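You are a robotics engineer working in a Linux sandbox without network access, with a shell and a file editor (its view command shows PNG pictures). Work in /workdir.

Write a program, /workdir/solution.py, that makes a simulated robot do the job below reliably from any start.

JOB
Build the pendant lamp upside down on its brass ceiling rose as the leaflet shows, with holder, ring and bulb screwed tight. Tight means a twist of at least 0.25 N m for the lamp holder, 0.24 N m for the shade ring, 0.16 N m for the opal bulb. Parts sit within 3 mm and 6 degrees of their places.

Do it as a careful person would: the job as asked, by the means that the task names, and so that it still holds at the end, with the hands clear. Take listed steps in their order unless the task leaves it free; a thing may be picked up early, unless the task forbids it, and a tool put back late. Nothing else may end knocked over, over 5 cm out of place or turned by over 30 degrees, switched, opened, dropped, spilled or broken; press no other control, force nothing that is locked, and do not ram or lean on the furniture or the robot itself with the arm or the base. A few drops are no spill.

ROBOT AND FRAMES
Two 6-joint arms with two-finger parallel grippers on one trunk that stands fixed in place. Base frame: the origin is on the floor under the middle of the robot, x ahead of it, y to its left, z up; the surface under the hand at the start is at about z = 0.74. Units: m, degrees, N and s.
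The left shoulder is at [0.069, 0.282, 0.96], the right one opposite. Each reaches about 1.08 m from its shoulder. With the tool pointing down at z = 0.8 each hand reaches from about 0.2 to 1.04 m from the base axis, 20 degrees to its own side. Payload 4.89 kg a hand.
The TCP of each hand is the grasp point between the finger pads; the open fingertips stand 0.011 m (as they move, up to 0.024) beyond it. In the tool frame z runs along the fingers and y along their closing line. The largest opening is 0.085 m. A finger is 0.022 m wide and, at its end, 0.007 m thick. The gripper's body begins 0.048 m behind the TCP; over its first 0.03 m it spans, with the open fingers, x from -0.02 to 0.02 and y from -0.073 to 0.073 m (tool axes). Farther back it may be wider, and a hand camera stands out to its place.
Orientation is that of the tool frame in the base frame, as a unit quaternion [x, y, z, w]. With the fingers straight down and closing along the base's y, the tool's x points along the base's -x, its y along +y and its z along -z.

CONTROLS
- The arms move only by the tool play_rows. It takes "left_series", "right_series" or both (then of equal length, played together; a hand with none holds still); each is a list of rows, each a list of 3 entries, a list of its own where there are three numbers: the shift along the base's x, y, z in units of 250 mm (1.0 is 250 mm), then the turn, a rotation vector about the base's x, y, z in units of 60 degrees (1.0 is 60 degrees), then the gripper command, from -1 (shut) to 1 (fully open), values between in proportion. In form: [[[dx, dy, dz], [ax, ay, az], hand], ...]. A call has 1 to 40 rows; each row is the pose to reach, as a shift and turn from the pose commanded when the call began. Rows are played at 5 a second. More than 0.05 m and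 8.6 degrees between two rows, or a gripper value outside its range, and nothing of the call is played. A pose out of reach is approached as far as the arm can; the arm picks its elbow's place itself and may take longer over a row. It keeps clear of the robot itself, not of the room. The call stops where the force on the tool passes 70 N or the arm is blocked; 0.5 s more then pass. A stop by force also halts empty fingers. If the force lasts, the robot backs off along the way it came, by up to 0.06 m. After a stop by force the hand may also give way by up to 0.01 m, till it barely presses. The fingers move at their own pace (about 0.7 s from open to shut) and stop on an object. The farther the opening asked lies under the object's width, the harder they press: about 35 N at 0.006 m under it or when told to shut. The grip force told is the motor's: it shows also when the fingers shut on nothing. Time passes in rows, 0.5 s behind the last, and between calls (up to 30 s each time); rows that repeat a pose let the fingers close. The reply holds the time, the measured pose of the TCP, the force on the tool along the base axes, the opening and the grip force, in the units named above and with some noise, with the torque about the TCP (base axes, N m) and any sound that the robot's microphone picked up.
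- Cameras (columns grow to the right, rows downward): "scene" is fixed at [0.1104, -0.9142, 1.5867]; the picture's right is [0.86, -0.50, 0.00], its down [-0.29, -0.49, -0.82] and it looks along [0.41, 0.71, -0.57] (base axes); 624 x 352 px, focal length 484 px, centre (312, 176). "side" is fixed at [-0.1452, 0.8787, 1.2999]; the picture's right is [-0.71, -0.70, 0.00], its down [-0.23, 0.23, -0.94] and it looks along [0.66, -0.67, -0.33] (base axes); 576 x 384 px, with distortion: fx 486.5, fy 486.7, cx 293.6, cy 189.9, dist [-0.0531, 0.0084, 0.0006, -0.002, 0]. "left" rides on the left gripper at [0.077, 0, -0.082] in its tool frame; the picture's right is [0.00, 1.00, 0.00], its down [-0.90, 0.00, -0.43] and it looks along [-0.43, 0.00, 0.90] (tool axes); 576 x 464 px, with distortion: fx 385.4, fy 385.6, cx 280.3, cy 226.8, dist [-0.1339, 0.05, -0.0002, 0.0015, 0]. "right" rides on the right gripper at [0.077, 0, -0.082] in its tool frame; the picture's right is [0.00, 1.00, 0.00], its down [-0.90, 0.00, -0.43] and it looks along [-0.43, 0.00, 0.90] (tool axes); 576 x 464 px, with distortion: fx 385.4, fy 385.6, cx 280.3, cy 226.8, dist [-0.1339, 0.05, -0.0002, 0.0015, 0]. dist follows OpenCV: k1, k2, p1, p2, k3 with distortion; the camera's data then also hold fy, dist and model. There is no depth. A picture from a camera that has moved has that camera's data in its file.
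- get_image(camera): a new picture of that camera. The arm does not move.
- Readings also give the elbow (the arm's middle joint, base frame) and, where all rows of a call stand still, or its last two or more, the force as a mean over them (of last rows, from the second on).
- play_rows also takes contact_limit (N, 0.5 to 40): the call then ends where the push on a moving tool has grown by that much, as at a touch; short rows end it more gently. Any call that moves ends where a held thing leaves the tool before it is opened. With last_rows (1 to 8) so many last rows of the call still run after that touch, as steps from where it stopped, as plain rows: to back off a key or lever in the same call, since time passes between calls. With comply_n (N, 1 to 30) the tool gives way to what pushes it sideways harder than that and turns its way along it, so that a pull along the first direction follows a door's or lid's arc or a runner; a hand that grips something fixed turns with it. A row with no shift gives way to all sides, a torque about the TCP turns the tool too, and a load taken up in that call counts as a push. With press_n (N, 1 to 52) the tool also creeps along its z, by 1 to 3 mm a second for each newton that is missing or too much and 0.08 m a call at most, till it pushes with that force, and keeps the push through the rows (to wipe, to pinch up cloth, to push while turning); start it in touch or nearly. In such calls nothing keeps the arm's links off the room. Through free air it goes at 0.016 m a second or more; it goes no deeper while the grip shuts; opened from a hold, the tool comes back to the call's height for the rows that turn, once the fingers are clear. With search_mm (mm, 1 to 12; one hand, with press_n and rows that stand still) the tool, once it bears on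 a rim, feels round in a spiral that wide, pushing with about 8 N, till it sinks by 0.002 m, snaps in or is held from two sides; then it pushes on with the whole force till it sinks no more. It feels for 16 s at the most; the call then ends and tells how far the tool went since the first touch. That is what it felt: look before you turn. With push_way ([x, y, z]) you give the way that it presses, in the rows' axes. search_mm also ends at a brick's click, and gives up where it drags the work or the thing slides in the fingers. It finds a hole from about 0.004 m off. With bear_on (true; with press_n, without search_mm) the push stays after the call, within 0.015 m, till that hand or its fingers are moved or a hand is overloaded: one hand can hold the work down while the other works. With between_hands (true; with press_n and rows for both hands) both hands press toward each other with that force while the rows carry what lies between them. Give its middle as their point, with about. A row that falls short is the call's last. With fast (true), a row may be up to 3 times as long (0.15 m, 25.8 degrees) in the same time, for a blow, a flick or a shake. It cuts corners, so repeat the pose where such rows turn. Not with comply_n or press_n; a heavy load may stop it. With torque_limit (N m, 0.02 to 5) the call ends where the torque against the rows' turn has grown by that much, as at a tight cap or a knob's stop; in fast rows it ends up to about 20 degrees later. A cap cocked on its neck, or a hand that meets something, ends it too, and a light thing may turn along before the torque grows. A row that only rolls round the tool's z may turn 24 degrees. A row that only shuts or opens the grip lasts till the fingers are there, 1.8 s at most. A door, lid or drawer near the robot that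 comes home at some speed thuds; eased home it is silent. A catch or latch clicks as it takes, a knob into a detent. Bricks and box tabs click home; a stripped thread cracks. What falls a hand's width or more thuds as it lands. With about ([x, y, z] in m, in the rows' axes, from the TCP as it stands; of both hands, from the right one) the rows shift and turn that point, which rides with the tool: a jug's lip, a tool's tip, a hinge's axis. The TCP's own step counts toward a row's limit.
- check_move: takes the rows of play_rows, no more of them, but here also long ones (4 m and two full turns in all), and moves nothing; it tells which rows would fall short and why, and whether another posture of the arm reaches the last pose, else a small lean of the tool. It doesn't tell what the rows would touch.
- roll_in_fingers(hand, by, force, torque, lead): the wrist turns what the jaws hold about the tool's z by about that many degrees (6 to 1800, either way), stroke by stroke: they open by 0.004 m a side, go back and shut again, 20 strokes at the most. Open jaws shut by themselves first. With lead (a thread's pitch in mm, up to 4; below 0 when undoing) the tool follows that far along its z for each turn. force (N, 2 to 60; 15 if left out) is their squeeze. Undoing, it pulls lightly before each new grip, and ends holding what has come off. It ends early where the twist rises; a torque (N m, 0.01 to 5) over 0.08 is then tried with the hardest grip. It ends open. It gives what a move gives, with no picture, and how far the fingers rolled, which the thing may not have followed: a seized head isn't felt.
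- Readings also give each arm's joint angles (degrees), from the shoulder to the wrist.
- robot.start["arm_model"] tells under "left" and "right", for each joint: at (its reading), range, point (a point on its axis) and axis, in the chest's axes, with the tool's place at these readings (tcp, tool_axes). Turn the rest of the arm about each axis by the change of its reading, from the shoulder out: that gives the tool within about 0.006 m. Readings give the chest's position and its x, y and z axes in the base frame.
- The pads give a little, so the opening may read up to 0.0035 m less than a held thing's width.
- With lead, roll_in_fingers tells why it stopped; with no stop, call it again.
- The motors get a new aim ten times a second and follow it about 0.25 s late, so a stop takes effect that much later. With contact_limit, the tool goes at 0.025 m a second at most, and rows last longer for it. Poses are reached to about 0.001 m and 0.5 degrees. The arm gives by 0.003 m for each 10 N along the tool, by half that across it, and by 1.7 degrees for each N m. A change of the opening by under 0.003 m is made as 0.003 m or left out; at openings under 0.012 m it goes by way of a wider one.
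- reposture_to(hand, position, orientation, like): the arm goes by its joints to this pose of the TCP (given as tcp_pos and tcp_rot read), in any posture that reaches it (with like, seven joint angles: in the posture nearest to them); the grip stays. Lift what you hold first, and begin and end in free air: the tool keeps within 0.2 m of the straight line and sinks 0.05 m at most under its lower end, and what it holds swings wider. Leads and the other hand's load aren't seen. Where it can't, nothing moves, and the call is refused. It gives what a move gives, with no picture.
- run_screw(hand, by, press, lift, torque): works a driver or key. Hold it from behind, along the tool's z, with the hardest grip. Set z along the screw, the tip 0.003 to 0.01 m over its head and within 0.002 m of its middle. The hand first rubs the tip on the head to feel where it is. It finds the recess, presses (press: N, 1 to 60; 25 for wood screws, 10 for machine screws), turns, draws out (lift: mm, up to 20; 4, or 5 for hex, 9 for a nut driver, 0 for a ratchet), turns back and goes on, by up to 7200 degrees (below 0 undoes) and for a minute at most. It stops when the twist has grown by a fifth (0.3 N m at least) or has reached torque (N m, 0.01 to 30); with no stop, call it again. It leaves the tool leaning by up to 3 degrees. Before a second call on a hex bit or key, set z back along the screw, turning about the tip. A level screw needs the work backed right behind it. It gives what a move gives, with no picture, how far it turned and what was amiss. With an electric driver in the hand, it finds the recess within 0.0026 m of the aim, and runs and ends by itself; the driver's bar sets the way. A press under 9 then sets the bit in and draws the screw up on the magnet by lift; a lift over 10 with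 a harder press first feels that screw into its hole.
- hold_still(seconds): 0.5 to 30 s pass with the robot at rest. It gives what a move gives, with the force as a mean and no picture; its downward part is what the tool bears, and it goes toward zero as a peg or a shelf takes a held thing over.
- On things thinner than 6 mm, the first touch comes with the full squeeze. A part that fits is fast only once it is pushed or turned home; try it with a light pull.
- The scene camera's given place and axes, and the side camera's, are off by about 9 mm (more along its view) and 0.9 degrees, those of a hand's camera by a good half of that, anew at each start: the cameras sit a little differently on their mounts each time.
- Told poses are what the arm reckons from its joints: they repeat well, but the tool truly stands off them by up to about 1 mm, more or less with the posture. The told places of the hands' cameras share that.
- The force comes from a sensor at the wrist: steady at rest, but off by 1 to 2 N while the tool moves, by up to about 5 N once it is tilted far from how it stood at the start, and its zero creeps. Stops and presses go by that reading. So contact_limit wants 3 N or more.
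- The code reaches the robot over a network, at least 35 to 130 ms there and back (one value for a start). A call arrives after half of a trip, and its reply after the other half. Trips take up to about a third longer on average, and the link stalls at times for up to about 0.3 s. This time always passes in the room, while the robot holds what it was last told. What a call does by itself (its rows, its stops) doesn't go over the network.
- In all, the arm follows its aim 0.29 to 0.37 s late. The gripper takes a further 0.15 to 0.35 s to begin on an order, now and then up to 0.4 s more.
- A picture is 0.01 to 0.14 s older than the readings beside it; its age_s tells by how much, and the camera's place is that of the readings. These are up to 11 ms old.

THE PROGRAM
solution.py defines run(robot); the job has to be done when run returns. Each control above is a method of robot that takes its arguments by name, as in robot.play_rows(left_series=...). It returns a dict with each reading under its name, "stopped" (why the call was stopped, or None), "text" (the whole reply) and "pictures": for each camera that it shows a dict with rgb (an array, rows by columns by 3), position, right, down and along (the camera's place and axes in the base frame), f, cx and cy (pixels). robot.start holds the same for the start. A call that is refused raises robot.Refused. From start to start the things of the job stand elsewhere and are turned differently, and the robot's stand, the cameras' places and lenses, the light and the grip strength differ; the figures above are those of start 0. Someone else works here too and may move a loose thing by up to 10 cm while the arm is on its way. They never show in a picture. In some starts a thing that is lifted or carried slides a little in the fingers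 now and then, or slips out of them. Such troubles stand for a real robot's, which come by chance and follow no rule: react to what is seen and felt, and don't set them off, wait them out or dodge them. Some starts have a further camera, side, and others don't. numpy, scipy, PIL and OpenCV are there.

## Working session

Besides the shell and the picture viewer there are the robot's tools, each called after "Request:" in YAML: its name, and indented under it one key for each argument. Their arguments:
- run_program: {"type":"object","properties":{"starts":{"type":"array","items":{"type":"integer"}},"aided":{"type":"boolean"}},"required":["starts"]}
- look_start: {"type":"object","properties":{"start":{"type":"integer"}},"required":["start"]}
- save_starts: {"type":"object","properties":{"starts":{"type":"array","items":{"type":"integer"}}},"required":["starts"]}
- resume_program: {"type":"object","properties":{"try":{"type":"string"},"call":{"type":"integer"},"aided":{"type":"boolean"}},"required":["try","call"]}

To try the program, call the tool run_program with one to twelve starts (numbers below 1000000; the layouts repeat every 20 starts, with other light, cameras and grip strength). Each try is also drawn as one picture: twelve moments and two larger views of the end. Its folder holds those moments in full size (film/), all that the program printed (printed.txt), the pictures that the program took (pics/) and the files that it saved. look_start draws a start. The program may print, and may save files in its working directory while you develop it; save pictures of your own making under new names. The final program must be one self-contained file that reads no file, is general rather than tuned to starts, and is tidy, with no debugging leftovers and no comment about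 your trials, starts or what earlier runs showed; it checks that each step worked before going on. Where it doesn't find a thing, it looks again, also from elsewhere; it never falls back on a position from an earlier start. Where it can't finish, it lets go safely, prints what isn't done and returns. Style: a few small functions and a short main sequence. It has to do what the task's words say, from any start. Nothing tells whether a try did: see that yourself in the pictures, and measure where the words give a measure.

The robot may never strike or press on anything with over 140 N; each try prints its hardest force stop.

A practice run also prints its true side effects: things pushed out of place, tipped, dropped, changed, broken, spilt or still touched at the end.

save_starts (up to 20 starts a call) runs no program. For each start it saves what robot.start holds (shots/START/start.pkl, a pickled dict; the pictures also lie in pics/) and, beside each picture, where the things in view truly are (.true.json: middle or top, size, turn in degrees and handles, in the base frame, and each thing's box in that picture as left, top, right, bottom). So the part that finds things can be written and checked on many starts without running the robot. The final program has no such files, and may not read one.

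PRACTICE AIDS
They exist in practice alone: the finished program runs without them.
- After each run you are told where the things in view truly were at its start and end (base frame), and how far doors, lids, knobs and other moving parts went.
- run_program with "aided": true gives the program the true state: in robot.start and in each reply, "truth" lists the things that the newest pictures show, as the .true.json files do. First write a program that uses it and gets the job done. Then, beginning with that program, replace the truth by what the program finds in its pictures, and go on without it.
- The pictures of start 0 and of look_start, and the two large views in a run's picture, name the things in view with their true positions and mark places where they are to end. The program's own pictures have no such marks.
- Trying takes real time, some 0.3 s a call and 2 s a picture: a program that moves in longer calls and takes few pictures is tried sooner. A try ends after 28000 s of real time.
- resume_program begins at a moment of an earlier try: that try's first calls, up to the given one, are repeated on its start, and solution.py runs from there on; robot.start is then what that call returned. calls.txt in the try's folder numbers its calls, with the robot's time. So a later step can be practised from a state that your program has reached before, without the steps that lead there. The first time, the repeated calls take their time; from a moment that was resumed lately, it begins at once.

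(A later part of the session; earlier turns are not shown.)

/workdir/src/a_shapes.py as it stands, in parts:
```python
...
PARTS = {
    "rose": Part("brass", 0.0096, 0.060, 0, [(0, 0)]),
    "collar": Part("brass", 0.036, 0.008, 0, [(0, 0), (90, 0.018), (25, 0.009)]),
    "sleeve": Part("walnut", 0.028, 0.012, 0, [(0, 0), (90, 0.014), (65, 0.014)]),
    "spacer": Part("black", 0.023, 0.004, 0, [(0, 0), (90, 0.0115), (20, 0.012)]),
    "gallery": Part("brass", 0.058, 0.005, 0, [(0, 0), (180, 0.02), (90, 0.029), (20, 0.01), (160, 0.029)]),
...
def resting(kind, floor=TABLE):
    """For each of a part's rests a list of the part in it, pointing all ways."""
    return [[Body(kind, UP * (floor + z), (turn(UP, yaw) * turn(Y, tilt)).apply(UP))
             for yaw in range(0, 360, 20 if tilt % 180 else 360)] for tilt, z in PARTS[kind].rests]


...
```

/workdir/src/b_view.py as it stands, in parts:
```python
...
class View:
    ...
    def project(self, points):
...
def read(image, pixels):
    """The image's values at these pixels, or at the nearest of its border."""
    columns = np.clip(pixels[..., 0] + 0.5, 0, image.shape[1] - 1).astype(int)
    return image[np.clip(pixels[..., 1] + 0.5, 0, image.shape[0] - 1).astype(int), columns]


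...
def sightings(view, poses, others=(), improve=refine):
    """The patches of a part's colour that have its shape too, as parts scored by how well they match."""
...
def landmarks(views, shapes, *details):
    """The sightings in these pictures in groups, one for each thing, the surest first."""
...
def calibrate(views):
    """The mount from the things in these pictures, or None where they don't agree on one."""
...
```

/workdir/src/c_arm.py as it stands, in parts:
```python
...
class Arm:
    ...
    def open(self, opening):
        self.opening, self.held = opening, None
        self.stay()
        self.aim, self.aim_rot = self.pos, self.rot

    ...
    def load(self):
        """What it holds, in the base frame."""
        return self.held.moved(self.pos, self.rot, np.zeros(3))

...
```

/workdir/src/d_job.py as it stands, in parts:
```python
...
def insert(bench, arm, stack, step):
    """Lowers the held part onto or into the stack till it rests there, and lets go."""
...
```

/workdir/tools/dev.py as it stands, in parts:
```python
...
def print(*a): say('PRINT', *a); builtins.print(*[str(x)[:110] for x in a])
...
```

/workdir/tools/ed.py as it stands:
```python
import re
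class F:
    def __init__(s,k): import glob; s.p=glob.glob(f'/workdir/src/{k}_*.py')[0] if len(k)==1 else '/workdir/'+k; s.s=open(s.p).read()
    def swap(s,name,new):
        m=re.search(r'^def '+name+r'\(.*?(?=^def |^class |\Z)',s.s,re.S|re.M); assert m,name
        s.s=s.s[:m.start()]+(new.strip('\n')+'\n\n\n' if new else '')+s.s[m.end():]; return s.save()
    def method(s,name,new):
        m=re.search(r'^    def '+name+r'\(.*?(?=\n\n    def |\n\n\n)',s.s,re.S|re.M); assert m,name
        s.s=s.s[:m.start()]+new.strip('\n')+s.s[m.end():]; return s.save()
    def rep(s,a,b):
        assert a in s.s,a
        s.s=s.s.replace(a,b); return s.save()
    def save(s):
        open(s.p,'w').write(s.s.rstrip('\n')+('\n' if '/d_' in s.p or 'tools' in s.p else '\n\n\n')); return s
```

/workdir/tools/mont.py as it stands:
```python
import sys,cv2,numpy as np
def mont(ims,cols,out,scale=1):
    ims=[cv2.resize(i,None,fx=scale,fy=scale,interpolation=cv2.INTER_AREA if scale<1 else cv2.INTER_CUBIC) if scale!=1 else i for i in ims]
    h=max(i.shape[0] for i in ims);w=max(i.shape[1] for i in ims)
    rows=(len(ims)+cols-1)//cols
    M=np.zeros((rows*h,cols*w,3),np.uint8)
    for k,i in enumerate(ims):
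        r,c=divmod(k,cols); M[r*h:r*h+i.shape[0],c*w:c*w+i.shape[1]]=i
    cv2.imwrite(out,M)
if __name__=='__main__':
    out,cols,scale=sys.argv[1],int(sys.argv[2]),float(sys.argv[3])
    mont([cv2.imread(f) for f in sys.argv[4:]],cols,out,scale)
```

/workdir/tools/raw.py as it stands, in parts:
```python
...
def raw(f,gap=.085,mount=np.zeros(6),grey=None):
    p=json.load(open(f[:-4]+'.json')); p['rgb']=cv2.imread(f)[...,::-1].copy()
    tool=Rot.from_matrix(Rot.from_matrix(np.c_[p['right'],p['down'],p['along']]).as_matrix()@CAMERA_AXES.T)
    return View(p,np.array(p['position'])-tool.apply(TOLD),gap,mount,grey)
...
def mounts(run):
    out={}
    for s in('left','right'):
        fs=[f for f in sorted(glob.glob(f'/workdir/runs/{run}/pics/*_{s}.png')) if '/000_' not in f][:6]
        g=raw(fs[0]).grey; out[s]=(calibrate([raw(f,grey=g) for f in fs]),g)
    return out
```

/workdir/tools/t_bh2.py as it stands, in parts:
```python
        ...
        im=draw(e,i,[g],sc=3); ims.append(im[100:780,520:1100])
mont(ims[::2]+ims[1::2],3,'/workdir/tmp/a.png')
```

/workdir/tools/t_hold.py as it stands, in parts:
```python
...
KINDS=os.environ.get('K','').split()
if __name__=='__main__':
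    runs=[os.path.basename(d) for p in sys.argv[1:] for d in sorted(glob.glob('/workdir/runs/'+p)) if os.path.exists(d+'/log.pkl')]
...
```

Request:
run_program:
  starts: [149,150,151,152,153,155,156,157,158,159]

```text
start 149: the program ran to its end; ended at 1193 s after 725 calls; force stops 0; side effects: none; picture: runs/061_start149/film.png
truly, at the start (base frame, m): brass ceiling rose middle [0.844, 0.04, 0.789], turned -80.0 degrees; brass collar middle [0.74, 0.065, 0.748], turned -88.0 degrees; walnut sleeve middle [0.907, 0.153, 0.757], turned 52.0 degrees; knurled spacer middle [0.894, 0.332, 0.747], turned 36.0 degrees; brass gallery middle [0.71, -0.01, 0.75], turned -29.0 degrees; shade gasket middle [0.714, 0.323, 0.757], turned -89.0 degrees; shade gasket middle [0.716, 0.231, 0.757], turned -89.0 degrees; green glass shade middle [0.831, -0.164, 0.764], turned -91.0 degrees; lamp holder middle [0.642, 0.419, 0.768], turned 179.0 degrees; shade ring middle [0.601, -0.003, 0.747], turned 83.0 degrees; opal bulb middle [0.702, -0.182, 0.76], turned 32.0 degrees; bulb holder middle [0.615, -0.21, 0.752], turned -90.0 degrees; gasket holder middle [0.715, 0.277, 0.747], turned -89.0 degrees
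truly, at the end (base frame, m): brass ceiling rose middle [0.743, 0.103, 0.789], turned -163.0 degrees; brass collar middle [0.744, 0.103, 0.77], turned 161.0 degrees; walnut sleeve middle [0.743, 0.103, 0.795], turned -26.0 degrees; knurled spacer middle [0.743, 0.103, 0.819], turned -38.0 degrees; brass gallery middle [0.743, 0.104, 0.836], turned -93.0 degrees; shade gasket middle [0.743, 0.104, 0.864], turned 174.0 degrees; shade gasket middle [0.743, 0.104, 0.856], turned 176.0 degrees; green glass shade middle [0.742, 0.104, 0.882], turned -155.0 degrees; lamp holder middle [0.743, 0.103, 0.857], turned 53.0 degrees; shade ring middle [0.743, 0.103, 0.873], turned 21.0 degrees; opal bulb middle [0.743, 0.103, 0.904], turned 167.0 degrees; bulb holder middle [0.615, -0.21, 0.752], turned -90.0 degrees
The lamp is built.

start 150: the program ran to its end; ended at 1125 s after 663 calls; force stops 0; side effects: none; picture: runs/061_start150/film.png
truly, at the start (base frame, m): brass ceiling rose middle [0.686, 0.088, 0.789], turned 104.0 degrees; brass collar middle [0.506, -0.005, 0.748], turned 53.0 degrees; walnut sleeve middle [0.552, 0.063, 0.757], turned -143.0 degrees; knurled spacer middle [0.611, 0.202, 0.747], turned -107.0 degrees; brass gallery middle [0.656, 0.308, 0.75], turned -65.0 degrees; shade gasket middle [0.761, 0.401, 0.757], turned -91.0 degrees; shade gasket middle [0.758, 0.309, 0.757], turned -91.0 degrees; green glass shade middle [0.746, -0.083, 0.764], turned -86.0 degrees; lamp holder middle [0.522, 0.363, 0.768], turned -7.0 degrees; shade ring middle [0.546, 0.275, 0.747], turned 107.0 degrees; opal bulb middle [0.593, -0.065, 0.76], turned -155.0 degrees; bulb holder middle [0.565, -0.16, 0.752], turned -90.0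 degrees; gasket holder middle [0.76, 0.355, 0.747], turned -91.0 degrees
truly, at the end (base frame, m): brass ceiling rose middle [0.686, 0.082, 0.789], turned 91.0 degrees; brass collar middle [0.686, 0.083, 0.77], turned 49.0 degrees; walnut sleeve middle [0.686, 0.083, 0.795], turned -157.0 degrees; knurled spacer middle [0.686, 0.083, 0.819], turned -116.0 degrees; brass gallery middle [0.686, 0.082, 0.836], turned -99.0 degrees; shade gasket middle [0.687, 0.082, 0.864], turned -119.0 degrees; shade gasket middle [0.687, 0.081, 0.856], turned -112.0 degrees; green glass shade middle [0.686, 0.082, 0.882], turned -82.0 degrees; lamp holder middle [0.686, 0.082, 0.857], turned -72.0 degrees; shade ring middle [0.686, 0.082, 0.873], turned 63.0 degrees; opal bulb middle [0.686, 0.082, 0.904], turned -161.0 degrees
The lamp is built.

start 151: the program ran to its end; ended at 1119 s after 723 calls; force stops 0; side effects: none; picture: runs/061_start151/film.png
truly, at the start (base frame, m): brass ceiling rose middle [0.709, -0.004, 0.789], turned 0.0 degrees; brass collar middle [0.911, 0.048, 0.748], turned 126.0 degrees; walnut sleeve middle [0.974, 0.143, 0.757], turned 148.0 degrees; knurled spacer middle [0.728, 0.257, 0.747], turned 78.0 degrees; brass gallery middle [0.593, 0.062, 0.75], turned -72.0 degrees; shade gasket middle [0.853, 0.231, 0.757], turned -90.0 degrees; shade gasket middle [0.854, 0.139, 0.757], turned -90.0 degrees; green glass shade middle [0.858, -0.379, 0.764], turned 10.0 degrees; lamp holder middle [0.629, 0.244, 0.768], turned 101.0 degrees; shade ring middle [0.87, -0.047, 0.747], turned -94.0 degrees; opal bulb middle [0.735, -0.114, 0.761], turned 175.0 degrees; bulb holder middle [0.665, -0.31, 0.752], turned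 -90.0 degrees; gasket holder middle [0.854, 0.185, 0.747], turned -90.0 degrees
truly, at the end (base frame, m): brass ceiling rose middle [0.7, -0.006, 0.789], turned -62.0 degrees; brass collar middle [0.701, -0.005, 0.77], turned 49.0 degrees; walnut sleeve middle [0.7, -0.005, 0.795], turned 74.0 degrees; knurled spacer middle [0.7, -0.006, 0.819], turned -7.0 degrees; brass gallery middle [0.7, -0.006, 0.836], turned -140.0 degrees; shade gasket middle [0.699, -0.006, 0.864], turned 179.0 degrees; shade gasket middle [0.7, -0.005, 0.856], turned -179.0 degrees; green glass shade middle [0.699, -0.006, 0.882], turned -23.0 degrees; lamp holder middle [0.7, -0.006, 0.857], turned 1.0 degrees; shade ring middle [0.7, -0.006, 0.873], turned -75.0 degrees; opal bulb middle [0.7, -0.006, 0.904], turned 176.0 degrees; bulb holder middle [0.665, -0.31, 0.752], turned -90.0 degrees
Trouble: the right arm stopped in row 5 (right hand): the held thing left the tool; the commanded pose is now the measured one.
The lamp is built.

start 152: the program ran to its end; ended at 1253 s after 775 calls; force stops 0; side effects: none; picture: runs/061_start152/film.png
truly, at the start (base frame, m): brass ceiling rose middle [0.812, -0.08, 0.789], turned -115.0 degrees; brass collar middle [0.551, 0.163, 0.748], turned -62.0 degrees; walnut sleeve middle [0.634, 0.024, 0.757], turned -57.0 degrees; knurled spacer middle [0.579, 0.224, 0.747], turned 92.0 degrees; brass gallery middle [0.642, -0.1, 0.75], turned 143.0 degrees; shade gasket middle [0.83, 0.207, 0.757], turned -112.0 degrees; shade gasket middle [0.796, 0.122, 0.757], turned -112.0 degrees; green glass shade middle [0.845, -0.362, 0.764], turned 62.0 degrees; lamp holder middle [0.547, -0.084, 0.768], turned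 87.0 degrees; shade ring middle [0.662, 0.108, 0.747], turned 128.0 degrees; opal bulb middle [0.566, -0.215, 0.76], turned -93.0 degrees; bulb holder middle [0.615, -0.31, 0.752], turned -90.0 degrees
truly, at the end (base frame, m): brass ceiling rose middle [0.777, -0.04, 0.789], turned 173.0 degrees; brass collar middle [0.776, -0.041, 0.77], turned -175.0 degrees; walnut sleeve middle [0.776, -0.04, 0.795], turned -139.0 degrees; knurled spacer middle [0.776, -0.04, 0.819], turned 40.0 degrees; brass gallery middle [0.776, -0.04, 0.836], turned 75.0 degrees; shade gasket middle [0.777, -0.04, 0.864], turned -177.0 degrees; shade gasket middle [0.776, -0.04, 0.856], turned 177.0 degrees; green glass shade middle [0.776, -0.04, 0.882], turned 18.0 degrees; lamp holder middle [0.777, -0.04, 0.857], turned 4.0 degrees; shade ring middle [0.777, -0.04, 0.873], turned 52.0 degrees; opal bulb middle [0.777, -0.04, 0.904], turned 169.0 degrees; bulb holder middle [0.615, -0.309, 0.752], turned -90.0 degrees
The lamp is built.

start 153: the program ran to its end; ended at 1142 s after 723 calls; force stops 0; side effects: none; picture: runs/061_start153/film.png
truly, at the start (base frame, m): brass ceiling rose middle [0.748, -0.024, 0.789], turned 123.0 degrees; brass collar middle [0.757, 0.093, 0.748], turned 95.0 degrees; walnut sleeve middle [0.611, 0.251, 0.757], turned -146.0 degrees; knurled spacer middle [0.641, 0.114, 0.747], turned 176.0 degrees; brass gallery middle [0.716, 0.35, 0.75], turned -87.0 degrees; shade gasket middle [0.914, 0.222, 0.757], turned -82.0 degrees; shade gasket middle [0.926, 0.131, 0.757], turned -82.0 degrees; green glass shade middle [0.85, -0.302, 0.764], turned -10.0 degrees; lamp holder middle [0.723, 0.255, 0.768], turned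 -80.0 degrees; shade ring middle [0.618, -0.09, 0.747], turned 1.0 degrees; opal bulb middle [0.628, -0.188, 0.761], turned -136.0 degrees; bulb holder middle [0.665, -0.31, 0.752], turned -90.0 degrees
truly, at the end (base frame, m): brass ceiling rose middle [0.752, -0.024, 0.789], turned 59.0 degrees; brass collar middle [0.752, -0.024, 0.77], turned 88.0 degrees; walnut sleeve middle [0.752, -0.024, 0.795], turned 139.0 degrees; knurled spacer middle [0.753, -0.023, 0.819], turned 108.0 degrees; brass gallery middle [0.753, -0.023, 0.836], turned -142.0 degrees; shade gasket middle [0.752, -0.023, 0.864], turned -153.0 degrees; shade gasket middle [0.752, -0.023, 0.856], turned -170.0 degrees; green glass shade middle [0.752, -0.024, 0.882], turned -23.0 degrees; lamp holder middle [0.752, -0.024, 0.857], turned 180.0 degrees; shade ring middle [0.752, -0.024, 0.873], turned -9.0 degrees; opal bulb middle [0.752, -0.024, 0.904], turned 176.0 degrees; bulb holder middle [0.665, -0.31, 0.752], turned -90.0 degrees
The lamp is built.

start 155: the program ran to its end; ended at 1365 s after 840 calls; force stops 0; side effects: none; picture: runs/061_start155/film.png
truly, at the start (base frame, m): brass ceiling rose middle [0.736, -0.03, 0.789], turned 107.0 degrees; brass collar middle [0.853, 0.086, 0.748], turned 46.0 degrees; walnut sleeve middle [0.603, 0.333, 0.757], turned 94.0 degrees; knurled spacer middle [0.588, 0.064, 0.747], turned -135.0 degrees; brass gallery middle [0.632, 0.264, 0.75], turned 165.0 degrees; shade gasket middle [0.839, 0.263, 0.757], turned -115.0 degrees; shade gasket middle [0.8, 0.179, 0.757], turned -115.0 degrees; green glass shade middle [0.793, -0.249, 0.764], turned -7.0 degrees; lamp holder middle [0.549, 0.169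, 0.768], turned 5.0 degrees; shade ring middle [0.865, -0.082, 0.747], turned 17.0 degrees; opal bulb middle [0.624, -0.165, 0.761], turned -46.0 degrees; bulb holder middle [0.615, -0.26, 0.752], turned -90.0 degrees; gasket holder middle [0.819, 0.221, 0.747], turned -115.0 degrees
truly, at the end (base frame, m): brass ceiling rose middle [0.731, -0.028, 0.789], turned 43.0 degrees; brass collar middle [0.732, -0.028, 0.77], turned -6.0 degrees; walnut sleeve middle [0.731, -0.029, 0.795], turned 30.0 degrees; knurled spacer middle [0.731, -0.029, 0.819], turned -168.0 degrees; brass gallery middle [0.731, -0.028, 0.836], turned 80.0 degrees; shade gasket middle [0.732, -0.028, 0.864], turned 61.0 degrees; shade gasket middle [0.732, -0.029, 0.856], turned 152.0 degrees; green glass shade middle [0.73, -0.028, 0.882], turned -60.0 degrees; lamp holder middle [0.731, -0.028, 0.857], turned -85.0 degrees; shade ring middle [0.731, -0.028, 0.873], turned -171.0 degrees; opal bulb middle [0.731, -0.028, 0.904], turned 120.0 degrees; bulb holder middle [0.614, -0.261, 0.752], turned -90.0 degrees
Trouble: the left arm stopped in row 6 (left hand): the held thing left the tool; the commanded pose is now the measured one.
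The lamp is built.

start 156: the program ran to its end; ended at 1169 s after 689 calls; force stops 0; side effects: none; picture: runs/061_start156/film.png
truly, at the start (base frame, m): brass ceiling rose middle [0.688, 0.103, 0.789], turned 97.0 degrees; brass collar middle [0.65, 0.202, 0.748], turned 174.0 degrees; walnut sleeve middle [0.595, 0.353, 0.757], turned -63.0 degrees; knurled spacer middle [0.703, 0.208, 0.747], turned 162.0 degrees; brass gallery middle [0.513, 0.364, 0.75], turned 37.0 degrees; shade gasket middle [0.809, 0.373, 0.757], turned -93.0 degrees; shade gasket middle [0.804, 0.281, 0.757], turned -93.0 degrees; green glass shade middle [0.737, -0.151, 0.764], turned -139.0 degrees; lamp holder middle [0.53, 0.214, 0.768], turned 148.0 degrees; shade ring middle [0.539, 0.05, 0.747], turned -7.0 degrees; opal bulb middle [0.571, -0.081, 0.761], turned -128.0 degrees; bulb holder middle [0.565, -0.16, 0.752], turned -90.0 degrees
truly, at the end (base frame, m): brass ceiling rose middle [0.687, 0.101, 0.789], turned 66.0 degrees; brass collar middle [0.687, 0.102, 0.77], turned 138.0 degrees; walnut sleeve middle [0.687, 0.102, 0.795], turned -100.0 degrees; knurled spacer middle [0.687, 0.101, 0.819], turned 104.0 degrees; brass gallery middle [0.687, 0.102, 0.836], turned -32.0 degrees; shade gasket middle [0.687, 0.101, 0.864], turned -138.0 degrees; shade gasket middle [0.686, 0.101, 0.856], turned -144.0 degrees; green glass shade middle [0.686, 0.101, 0.882], turned -151.0 degrees; lamp holder middle [0.687, 0.101, 0.857], turned 94.0 degrees; shade ring middle [0.687, 0.101, 0.873], turned -31.0 degrees; opal bulb middle [0.687, 0.101, 0.904], turned -168.0 degrees
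The lamp is built.

start 157: the program ran to its end; ended at 1148 s after 685 calls; force stops 0; side effects: none; picture: runs/061_start157/film.png
truly, at the start (base frame, m): brass ceiling rose middle [0.694, -0.058, 0.789], turned -68.0 degrees; brass collar middle [0.68, 0.135, 0.748], turned 150.0 degrees; walnut sleeve middle [0.615, 0.089, 0.757], turned 3.0 degrees; knurled spacer middle [0.549, -0.015, 0.747], turned -49.0 degrees; brass gallery middle [0.805, 0.259, 0.75], turned 132.0 degrees; shade gasket middle [0.846, 0.139, 0.757], turned -97.0 degrees; shade gasket middle [0.834, 0.048, 0.757], turned -97.0 degrees; green glass shade middle [0.803, -0.417, 0.764], turned 93.0 degrees; lamp holder middle [0.609, 0.217, 0.768], turned 34.0 degrees; shade ring middle [0.618, -0.219, 0.747], turned -144.0 degrees; opal bulb middle [0.766, -0.249, 0.761], turned -155.0 degrees; bulb holder middle [0.615, -0.36, 0.752], turned -90.0 degrees; gasket holder middle [0.84, 0.094, 0.747], turned -97.0 degrees
truly, at the end (base frame, m): brass ceiling rose middle [0.684, -0.053, 0.789], turned -138.0 degrees; brass collar middle [0.684, -0.053, 0.77], turned 63.0 degrees; walnut sleeve middle [0.684, -0.053, 0.795], turned -58.0 degrees; knurled spacer middle [0.684, -0.054, 0.819], turned -129.0 degrees; brass gallery middle [0.684, -0.053, 0.836], turned 31.0 degrees; shade gasket middle [0.684, -0.053, 0.864], turned 167.0 degrees; shade gasket middle [0.684, -0.053, 0.856], turned 163.0 degrees; green glass shade middle [0.683, -0.053, 0.882], turned 47.0 degrees; lamp holder middle [0.684, -0.053, 0.857], turned -86.0 degrees; shade ring middle [0.684, -0.053, 0.873], turned 155.0 degrees; opal bulb middle [0.684, -0.053, 0.904], turned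 -171.0 degrees; bulb holder middle [0.615, -0.36, 0.752], turned -90.0 degrees
The lamp is built.

start 158: the program ran to its end; ended at 1198 s after 746 calls; force stops 0; side effects: none; picture: runs/061_start158/film.png
truly, at the start (base frame, m): brass ceiling rose middle [0.844, -0.083, 0.789], turned -42.0 degrees; brass collar middle [0.677, -0.173, 0.748], turned -130.0 degrees; walnut sleeve middle [0.83, 0.133, 0.757], turned 56.0 degrees; knurled spacer middle [0.758, 0.201, 0.747], turned -138.0 degrees; brass gallery middle [0.705, -0.076, 0.75], turned 64.0 degrees; shade gasket middle [0.934, 0.158, 0.757], turned -93.0 degrees; shade gasket middle [0.929, 0.067, 0.757], turned -93.0 degrees; green glass shade middle [0.875, -0.337, 0.764], turned 11.0 degrees; lamp holder middle [0.793, 0.059, 0.768], turned 28.0 degrees; shade ring middle [0.611, -0.088, 0.747], turned 135.0 degrees; opal bulb middle [0.687, -0.518, 0.761], turned -176.0 degrees; bulb holder middle [0.665, -0.36, 0.752], turned -90.0 degrees; gasket holder middle [0.931, 0.112, 0.747], turned -93.0 degrees
truly, at the end (base frame, m): brass ceiling rose middle [0.783, -0.031, 0.789], turned -132.0 degrees; brass collar middle [0.784, -0.031, 0.77], turned 133.0 degrees; walnut sleeve middle [0.783, -0.031, 0.795], turned -77.0 degrees; knurled spacer middle [0.784, -0.031, 0.819], turned 128.0 degrees; brass gallery middle [0.783, -0.031, 0.836], turned -23.0 degrees; shade gasket middle [0.784, -0.032, 0.864], turned 144.0 degrees; shade gasket middle [0.784, -0.032, 0.856], turned 174.0 degrees; green glass shade middle [0.783, -0.031, 0.882], turned -45.0 degrees; lamp holder middle [0.783, -0.031, 0.857], turned -91.0 degrees; shade ring middle [0.783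, -0.031, 0.873], turned 1.0 degrees; opal bulb middle [0.783, -0.031, 0.904], turned 164.0 degrees; bulb holder middle [0.665, -0.36, 0.752], turned -90.0 degrees
The lamp is built.

start 159: the program ran to its end; ended at 3031 s after 1651 calls; force stops 0; side effects: none; picture: runs/061_start159/film.png
truly, at the start (base frame, m): brass ceiling rose middle [0.734, -0.111, 0.789], turned -157.0 degrees; brass collar middle [0.555, 0.126, 0.748], turned 108.0 degrees; walnut sleeve middle [0.559, 0.056, 0.757], turned 97.0 degrees; knurled spacer middle [0.723, 0.28, 0.747], turned -63.0 degrees; brass gallery middle [0.644, 0.113, 0.75], turned -70.0 degrees; shade gasket middle [0.801, 0.157, 0.757], turned -104.0 degrees; shade gasket middle [0.779, 0.068, 0.757], turned -104.0 degrees; green glass shade middle [0.814, -0.308, 0.764], turned -6.0 degrees; lamp holder middle [0.521, 0.337, 0.768], turned 179.0 degrees; shade ring middle [0.544, -0.202, 0.747], turned 94.0 degrees; opal bulb middle [0.628, -0.406, 0.761], turned 117.0 degrees; bulb holder middle [0.565, -0.31, 0.752], turned -90.0 degrees
truly, at the end (base frame, m): brass ceiling rose middle [0.73, -0.115, 0.789], turned 179.0 degrees; brass collar middle [0.729, -0.114, 0.77], turned 84.0 degrees; walnut sleeve middle [0.729, -0.114, 0.795], turned 42.0 degrees; knurled spacer middle [0.729, -0.115, 0.819], turned -82.0 degrees; brass gallery middle [0.73, -0.115, 0.836], turned -44.0 degrees; shade gasket middle [0.86, 0.155, 0.774], turned 6.0 degrees; shade gasket middle [0.731, -0.115, 0.856], turned -82.0 degrees; green glass shade middle [0.729, -0.116, 0.882], turned 11.0 degrees; lamp holder middle [0.73, -0.115, 0.857], turned 120.0 degrees; shade ring middle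 [0.544, -0.202, 0.747], turned 94.0 degrees; opal bulb middle [0.565, -0.31, 0.78], turned 162.0 degrees; bulb holder middle [0.565, -0.31, 0.752], turned -90.0 degrees
Trouble: the left arm stopped in row 5 (left hand): the held thing left the tool; the commanded pose is now the measured one.
Trouble: the left arm stopped in row 5 (left hand): the held thing left the tool; the commanded pose is now the measured one.
Trouble: the gasket is nowhere to be seen.
Trouble: the gasket is nowhere to be seen.
Trouble: the gasket is nowhere to be seen.
Trouble: the gasket is nowhere to be seen.
Trouble: the gasket is nowhere to be seen.
Trouble: the gasket is nowhere to be seen.
Trouble: the gasket is nowhere to be seen.
Not fitted: gasket, ring, bulb.
```

```bash
cd /workdir && ls runs/061_start159/pics | wc -l && ls runs/061_start159/pics | sed -n '100,135p' | tr '\n' ' '; cat tools/raw.py; grep -n 'left the tool' runs/061_start159/calls.txt | cut -c1-200; sed -n 1,3p runs/061_start159/calls.txt | cut -c1-200
```

```text
794
1072_left.png 1075_left.json 1075_left.png 1079_left.json 1079_left.png 1084_right.json 1084_right.png 1087_right.json 1087_right.png 1090_right.json 1090_right.png 1094_right.json 1094_right.png 1099_right.json 1099_right.png 109_right.json 109_right.png 1102_right.json 1102_right.png 1105_right.json 1105_right.png 1108_right.json 1108_right.png 1112_left.json 1112_left.png 1115_left.json 1115_left.png 1118_left.json 1118_left.png 1122_right.json 1122_right.png 1125_right.json 1125_right.png 1128_right.json 1128_right.png 1132_right.json # views and mounts from the saved pictures of a run without a log
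import sys; sys.path.insert(0,'/workdir/tools')
from ov import *
import json
def raw(f,gap=.085,mount=np.zeros(6),grey=None):
    p=json.load(open(f[:-4]+'.json')); p['rgb']=cv2.imread(f)[...,::-1].copy()
    tool=Rot.from_matrix(Rot.from_matrix(np.c_[p['right'],p['down'],p['along']]).as_matrix()@CAMERA_AXES.T)
    return View(p,np.array(p['position'])-tool.apply(TOLD),gap,mount,grey)
TOLD=CAMERA_AT
def mounts(run):
    out={}
    for s in('left','right'):
        fs=[f for f in sorted(glob.glob(f'/workdir/runs/{run}/pics/*_{s}.png')) if '/000_' not in f][:6]
        g=raw(fs[0]).grey; out[s]=(calibrate([raw(f,grey=g) for f in fs]),g)
    return out
1 2.3 s play_rows
2 4.2 s play_rows
3 7.6 s play_rows
```

View /workdir/runs/061_start159/film.png

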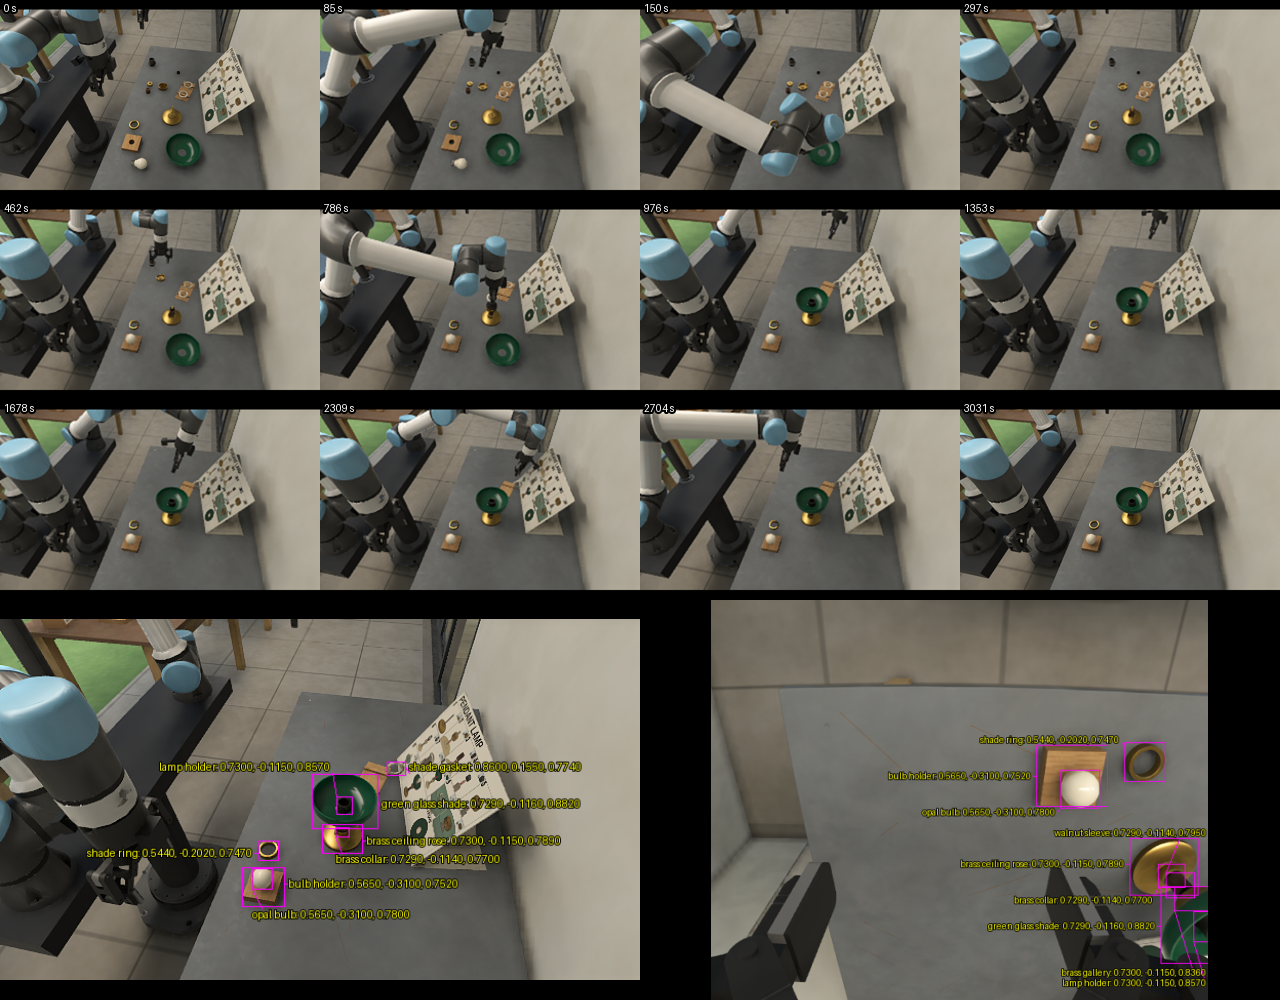

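```bash
cd /workdir && cat > tools/t_159.py <<'E'
import sys; sys.path.insert(0,'/workdir/tools')
from raw import *
import os
run='061_start159'; M=mounts(run) if not os.path.exists('/workdir/tmp/m159.pkl') else pickle.load(open('/workdir/tmp/m159.pkl','rb'))
pickle.dump(M,open('/workdir/tmp/m159.pkl','wb'))
fs=sorted(glob.glob(f'/workdir/runs/{run}/pics/*.png'),key=lambda f:int(os.path.basename(f).split('_')[0]))
num=lambda f:int(os.path.basename(f).split('_')[0])
def get(f): s=f.split('_')[-1][:-4]; return raw(f,mount=M[s][0],grey=M[s][1])
G=np.array([.86,.155,.774])
if __name__=='__main__':
    print(M); ims=[]
    for f in [f for f in fs if num(f)>1000][:30]:
        v=get(f); u=v.project(G)
        if read(v.open,u):
            im=cv2.getRectSubPix(v.picture['rgb'][...,::-1].copy(),(200,160),tuple(map(float,u)))
            im=cv2.resize(im,None,fx=2,fy=2,interpolation=cv2.INTER_CUBIC)[::-1,::-1].copy(); cv2.putText(im,os.path.basename(f),(5,15),0,.5,(0,0,255)); ims.append(im)
    mont(ims[:9],3,'/workdir/tmp/a.png')
E
python3 tools/t_159.py
```

```text
{'left': (None, array([10.416065 , 10.3064995,  9.998762 ], dtype=float32)), 'right': (None, array([10.949777, 10.947095, 10.717673], dtype=float32))}Traceback (most recent call last):
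  File "/workdir/tools/t_159.py", line 13, in <module>
    v=get(f); u=v.project(G)
  File "/workdir/tools/t_159.py", line 8, in get
    def get(f): s=f.split('_')[-1][:-4]; return raw(f,mount=M[s][0],grey=M[s][1])
                                                ~~~^^^^^^^^^^^^^^^^^^^^^^^^^^^^^^
  File "/workdir/tools/raw.py", line 8, in raw
    return View(p,np.array(p['position'])-tool.apply(TOLD),gap,mount,grey)
  File "<string>", line 209, in __init__
  File "<string>", line 217, in set_mount
TypeError: 'NoneType' object is not subscriptable
```

View /workdir/tmp/a.png

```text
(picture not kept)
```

```bash
cd /workdir && rm tmp/m159.pkl && python3 - <<'E'
import sys; sys.path.insert(0,'/workdir/tools')
from ed import F
F('tools/raw.py').rep("pics/*_{s}.png'))","pics/*_{s}.png'),key=lambda f:int(f.split('/')[-1].split('_')[0]))")
E
python3 tools/t_159.py && echo ok
```

```text
{'left': (None, array([10.416065 , 10.3064995,  9.998762 ], dtype=float32)), 'right': (None, array([10.949777, 10.947095, 10.717673], dtype=float32))}Traceback (most recent call last):
  File "/workdir/tools/t_159.py", line 13, in <module>
    v=get(f); u=v.project(G)
  File "/workdir/tools/t_159.py", line 8, in get
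    def get(f): s=f.split('_')[-1][:-4]; return raw(f,mount=M[s][0],grey=M[s][1])
                                                ~~~^^^^^^^^^^^^^^^^^^^^^^^^^^^^^^
  File "/workdir/tools/raw.py", line 8, in raw
    return View(p,np.array(p['position'])-tool.apply(TOLD),gap,mount,grey)
  File "<string>", line 209, in __init__
  File "<string>", line 217, in set_mount
TypeError: 'NoneType' object is not subscriptable
```

```bash
cd /workdir && for r in 149 150 151 152 153 155 156 157 158 159; do echo -n "$r: "; ls runs/061_start$r/pics | grep png | sort -n | grep -v '^000' | head -26 | sed 's/.png//; s/eft//; s/ight//' | tr '\n' ' '; echo; done; cat runs/061_start159/pics/$(ls runs/061_start159/pics | grep json | sort -n | grep -v '^000' | head -1) | tr -d '\n ' | cut -c1-600
```

```text
149: 006_l 009_l 013_l 017_l 020_l 024_l 032_r 036_r 039_r 043_r 046_r 050_r 055_l 064_r 071_r 077_r 093_r 105_r 112_l 115_l 119_l 142_l 156_l 160_l 164_l 167_l 
150: 006_l 009_l 013_l 017_l 020_l 024_l 032_r 035_r 039_r 043_r 046_r 050_r 056_l 062_r 069_r 075_r 090_r 100_r 107_l 122_l 130_l 136_l 150_l 161_l 167_l 181_l 
151: 006_l 010_l 013_l 017_l 020_l 024_l 032_r 036_r 040_r 043_r 047_r 050_r 055_r 060_r 066_r 073_r 089_r 101_r 109_l 124_l 132_l 138_l 152_l 164_l 169_l 184_l 
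152: 006_l 009_l 013_l 017_l 020_l 024_l 032_r 035_r 039_r 043_r 046_r 050_r 055_r 063_r 072_r 081_r 099_r 110_r 116_r 119_r 123_r 147_l 151_l 155_l 158_l 164_r 
153: 006_l 009_l 013_l 017_l 020_l 024_l 032_r 036_r 040_r 043_r 047_r 050_r 055_r 060_r 066_r 073_r 091_r 099_r 106_l 111_l 114_l 117_l 122_l 137_l 148_l 154_l 
155: 006_l 009_l 013_l 017_l 020_l 024_l 032_r 036_r 039_r 043_r 046_r 050_r 055_r 065_l 075_r 085_l 102_l 117_r 124_l 138_l 146_l 152_l 166_l 177_l 182_l 196_l 
156: 006_l 009_l 013_l 017_l 020_l 024_l 032_r 035_r 039_r 043_r 046_r 050_r 055_l 062_r 068_r 075_r 090_r 102_r 109_l 124_l 134_l 140_l 154_l 165_l 171_l 182_l 
157: 006_l 009_l 013_l 017_l 020_l 024_l 033_r 036_r 040_r 044_r 047_r 051_r 056_r 061_r 068_r 074_r 091_r 100_r 108_l 123_l 137_r 144_l 158_l 173_r 178_r 192_r 
158: 006_l 009_l 013_l 017_l 020_l 024_l 032_r 036_r 039_r 043_r 046_r 050_r 055_r 060_r 066_r 073_r 086_r 097_r 103_r 106_r 110_r 132_r 146_r 158_r 165_l 179_l 
159: 006_l 009_l 013_l 017_l 020_l 024_l 031_l 034_l 038_l 043_l 046_l 050_l 053_l 061_r 064_r 068_r 072_r 075_r 079_r 083_r 086_r 090_r 094_r 098_r 101_r 105_r 
{"position":[0.619,0.2403,1.1903],"right":[0.0004,1.0,-0.0028],"down":[0.9836,0.0001,0.1803],"along":[0.1803,-0.0028,-0.9836],"f":385.4,"cx":280.3,"cy":226.8,"fy":385.6,"dist":[-0.1339,0.05,-0.0002,0.0015,0],"model":"radial","age_s":0.048}
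```

```bash
cd /workdir && cat > tools/t_159c.py <<'E'
import sys; sys.path.insert(0,'/workdir/tools')
from raw import *
import ov
run='061_start159'; M={}; ims=[]
_s=ov.solve_mount
def sm(views,groups,width):
    r=_s(views,groups,width); print('  w',width,'miss %.2f'%r[2],(r[0]*1000).round(1),[(g[0].kind,[(views.index(b.view),round(float(b.support),2)) for b in g if views.index(b.view)>=len(views)-3]) for g in groups if any(views.index(b.view)>=len(views)-3 for b in g)]); return r
ov.solve_mount=sm
for s in('left','right'):
    fs=[f for f in sorted(glob.glob(f'/workdir/runs/{run}/pics/*_{s}.png'),key=lambda f:int(f.split('/')[-1].split('_')[0])) if '/000_' not in f]
    g=raw(fs[0]).grey
    print(s,calibrate([raw(f,grey=g) for f in fs[:6]]))
    M[s]=(calibrate([raw(f,grey=g) for f in fs[6:13]]),g); print(M[s][0])
    ims+=[cv2.resize(cv2.imread(f),None,fx=.7,fy=.7) for f in fs[3:6]]
pickle.dump(M,open('/workdir/tmp/m159.pkl','wb')); mont(ims,3,'/workdir/tmp/b.png')
E
python3 tools/t_159c.py && python3 tools/t_159.py >/dev/null && echo ok
```

```text
  w 0 miss 0.13 [ 1.2 -1.2 -3.6 -1.2 -2.8  1. ] [('ring', [(3, 0.91)]), ('shade', [(3, 0.87)])]
  w 0 miss 0.10 [-0.1  0.6 -3.2 -1.6 -3.4  0.8] [('shade', [(3, 0.87)])]
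  w 0 miss 0.10 [-0.   0.6 -3.3 -1.7 -3.3  0.9] [('shade', [(3, 0.87)])]
  w 3 miss 0.10 [-0.   0.6 -3.3 -1.8 -3.2  1. ] [('shade', [(3, 0.87)])]
  w 1.5 miss 0.10 [-0.   0.6 -3.3 -1.6 -3.3  1. ] [('shade', [(3, 0.87)])]
left None
  w 0 miss 0.31 [ 0.8 -0.  -2.6  0.7 -4.5  1.1] [('spacer', [(6, 0.67)]), ('collar', [(6, 0.77), (4, 0.7), (5, 0.68)]), ('sleeve', [(6, 0.83), (5, 0.68), (4, 0.95)]), ('gallery', [(4, 0.67), (5, 0.66), (6, 0.65)]), ('rose', [(4, 0.78)])]
  w 0 miss 0.22 [ 0.5  0.2 -3.   0.8 -3.8  1. ] [('spacer', [(6, 0.82)]), ('collar', [(4, 0.78), (5, 0.75), (6, 0.89)]), ('sleeve', [(5, 0.88), (6, 0.93)]), ('gallery', [(4, 0.84), (5, 0.88), (6, 0.78)])]
  w 0 miss 0.24 [ 0.6  0.3 -2.8  1.6 -4.3  1.1] [('spacer', [(6, 0.82)]), ('collar', [(4, 0.79), (5, 0.73), (6, 0.91)]), ('sleeve', [(5, 0.9), (6, 0.93)]), ('gallery', [(4, 0.87), (5, 0.89), (6, 0.83)]), ('rose', [(4, 0.8)])]
  w 3 miss 0.15 [ 0.7  0.5 -3.9  1.4 -4.6  0.8] [('spacer', [(6, 0.82)]), ('collar', [(4, 0.79), (5, 0.73), (6, 0.91)]), ('sleeve', [(5, 0.9), (6, 0.93)]), ('gallery', [(4, 0.87), (5, 0.89), (6, 0.83)]), ('rose', [(4, 0.8)])]
  w 1.5 miss 0.12 [ 0.7  0.4 -3.9  1.1 -4.4  0.8] [('spacer', [(6, 0.91)]), ('collar', [(4, 0.79), (5, 0.73), (6, 0.91)]), ('sleeve', [(5, 0.91), (6, 0.92)]), ('gallery', [(4, 0.87), (5, 0.9), (6, 0.84)]), ('rose', [(4, 0.78)])]
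[ 0.00068818  0.00038563 -0.0038653   0.00114    -0.00444018  0.00084616]
  w 0 miss 0.19 [  0.1   1.4 -10.9  -1.1  13.5  -6.4] []
  w 0 miss 0.07 [  0.    1.4 -11.2   0.6  15.8  -5.9] []
  w 0 miss 0.07 [  0.1   1.4 -11.2   0.8  15.9  -5.9] []
  w 3 miss 0.07 [  0.1   1.4 -11.2   0.8  16.   -5.9] []
  w 1.5 miss 0.07 [  0.    1.4 -11.1   0.9  16.   -5.8] []
right None
  w 0 miss 0.21 [ -0.4  -5.  -14.3  -5.4  25.   -6.6] [('ring', [(5, 0.48), (4, 0.48), (6, 0.4)])]
  w 0 miss 0.18 [  2.3  -4.6 -12.6  -7.3  16.   -3.1] [('ring', [(4, 0.87), (5, 0.89), (6, 0.84)])]
  w 0 miss 0.20 [  2.   -4.1 -12.7  -5.3  17.8  -4.5] [('ring', [(4, 0.9), (5, 0.91), (6, 0.8)])]
  w 3 miss 0.16 [  0.3  -2.1 -12.9   2.6  25.   -7.3] [('ring', [(4, 0.9), (5, 0.91), (6, 0.8)])]
  w 1.5 miss 0.14 [  1.2  -3.2 -12.9  -2.   20.9  -4.5] [('ring', [(4, 0.9), (5, 0.92), (6, 0.86)])]
[ 0.00118656 -0.00319928 -0.0129036  -0.00195469  0.02088819 -0.00451192]
ok
```

View /workdir/tmp/b.png

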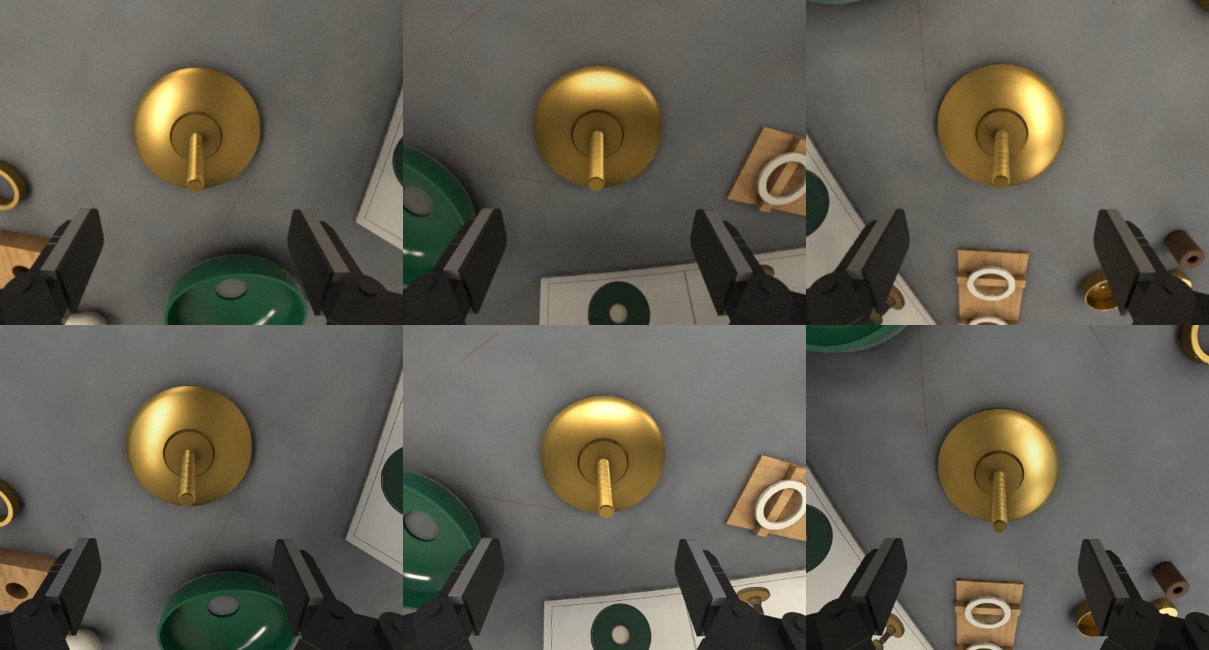

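View /workdir/tmp/a.png

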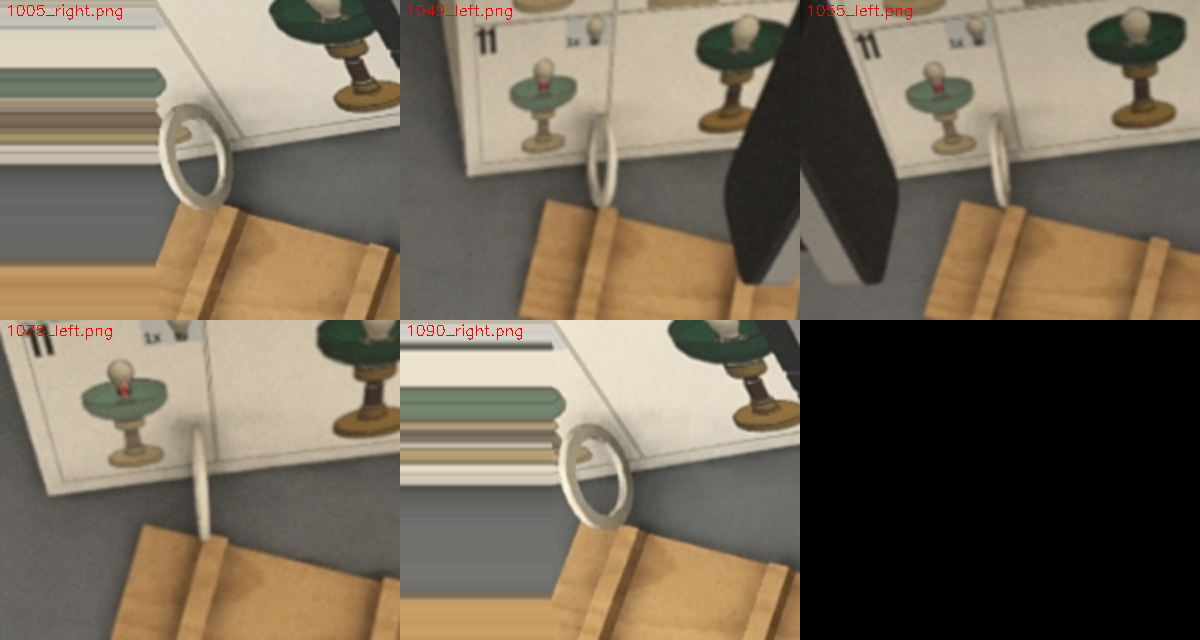

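```bash
cd /workdir && cat > tools/t_159d.py <<'E'
import sys; sys.path.insert(0,'/workdir/tools')
from raw import *
run='061_start159'
for s in('left','right'):
    fs=[f for f in sorted(glob.glob(f'/workdir/runs/{run}/pics/*_{s}.png'),key=lambda f:int(f.split('/')[-1].split('_')[0])) if '/000_' not in f]
    g=raw(fs[0]).grey; V=[raw(f,grey=g) for f in fs[:6]]
    shapes = [resting(kind)[0] for kind in PARTS if kind not in ("bulb", "gasket")]
    for G in landmarks(V,shapes): print(s,G[0].kind,G[0].foot.round(3),[(V.index(b.view),round(float(b.score),2),round(float(b.support),2)) for b in G])
    print([[(round(float(b.score),2),round(float(b.support),2)) for b in sightings(v,resting('rose')[0])] for v in V])
E
python3 tools/t_159d.py
```

```text
left collar [0.555 0.13  0.74 ] [(1, 0.87, 0.9), (0, 0.83, 0.87), (2, 0.81, 0.84)]
left ring [ 0.545 -0.199  0.74 ] [(2, 0.86, 0.92), (3, 0.39, 0.91)]
left sleeve [0.559 0.057 0.74 ] [(2, 0.83, 0.92), (0, 0.8, 0.89)]
left gallery [0.643 0.113 0.74 ] [(2, 0.8, 0.82), (0, 0.76, 0.79), (1, 0.65, 0.68)]
left spacer [0.722 0.282 0.74 ] [(1, 0.75, 0.81), (0, 0.67, 0.74), (2, 0.65, 0.7)]
left holder [0.521 0.336 0.74 ] [(0, 0.74, 0.9), (2, 0.72, 0.89), (1, 0.46, 0.81)]
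left shade [ 0.813 -0.31   0.74 ] [(3, 0.61, 0.87)]
left rose [ 0.732 -0.112  0.74 ] [(3, 0.59, 0.59), (5, 0.56, 0.57), (4, 0.53, 0.54), (2, 0.41, 0.78)]
left block [0.769 0.062 0.74 ] [(5, 0.34, 0.49), (1, 0.31, 0.63)]
[[(0.29, 0.81)], [], [(0.16, 0.3), (0.41, 0.78)], [(0.59, 0.59)], [(0.53, 0.54)], [(0.56, 0.57)]]
right ring [ 0.549 -0.209  0.74 ] [(2, 0.85, 0.92), (0, 0.67, 0.72), (1, 0.6, 0.65)]
right sleeve [0.567 0.043 0.74 ] [(2, 0.79, 0.89), (0, 0.71, 0.8)]
right block [ 0.569 -0.316  0.74 ] [(2, 0.77, 0.81), (0, 0.71, 0.73), (1, 0.54, 0.57)]
right collar [0.564 0.111 0.74 ] [(2, 0.61, 0.65), (0, 0.44, 0.94)]
right gallery [0.65  0.098 0.74 ] [(2, 0.59, 0.63), (0, 0.5, 0.59)]
right shade [ 0.813 -0.32   0.74 ] [(0, 0.58, 0.7), (3, 0.57, 0.83), (1, 0.49, 0.68)]
right rose [ 0.737 -0.121  0.74 ] [(2, 0.58, 0.6), (1, 0.53, 0.62), (3, 0.46, 0.48), (0, 0.45, 0.68), (5, 0.43, 0.45), (4, 0.38, 0.4)]
right spacer [0.727 0.257 0.74 ] [(2, 0.56, 0.61)]
right block [0.779 0.056 0.74 ] [(5, 0.34, 0.51)]
right spacer [0.681 0.095 0.74 ] [(5, 0.31, 0.58)]
[[(0.45, 0.68)], [(0.53, 0.62)], [(0.58, 0.6)], [(0.46, 0.48)], [(0.38, 0.4)], [(0.43, 0.45)]]
```

```bash
cd /workdir && sed -n 1,12p tools/cal_prep.py | cut -c1-220 && python3 - <<'E'
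import pickle,numpy as np
np.set_printoptions(suppress=True,precision=1)
M=np.array(list(pickle.load(open('/workdir/tmp/newm.pkl','rb')).values()))*1000
print('mean',M.mean(0),'sd',M.std(0),'max',abs(M).max(0))
E
```

```text
import sys; sys.path.insert(0,'/workdir/tools')
import ov,os
from raw import *
from multiprocessing import Pool
_s=ov.solve_mount; last=[]
def spy(views,groups,*a):
    r=_s(views,groups,*a); last[:]=[groups,r]; return r
ov.solve_mount=spy
def dec(e):
    return View(dict(e['picture'],rgb=cv2.imdecode(e['picture']['rgb'],1)),e['tcp'],e['gap'],e['mount'],e.get('grey'))
def one(f):
    o=pickle.load(open(f,'rb')); V=[dec(e) for e in o['cal']]Traceback (most recent call last):
  File "<stdin>", line 3, in <module>
ValueError: setting an array element with a sequence. The requested array has an inhomogeneous shape after 1 dimensions. The detected shape was (104,) + inhomogeneous part.
```

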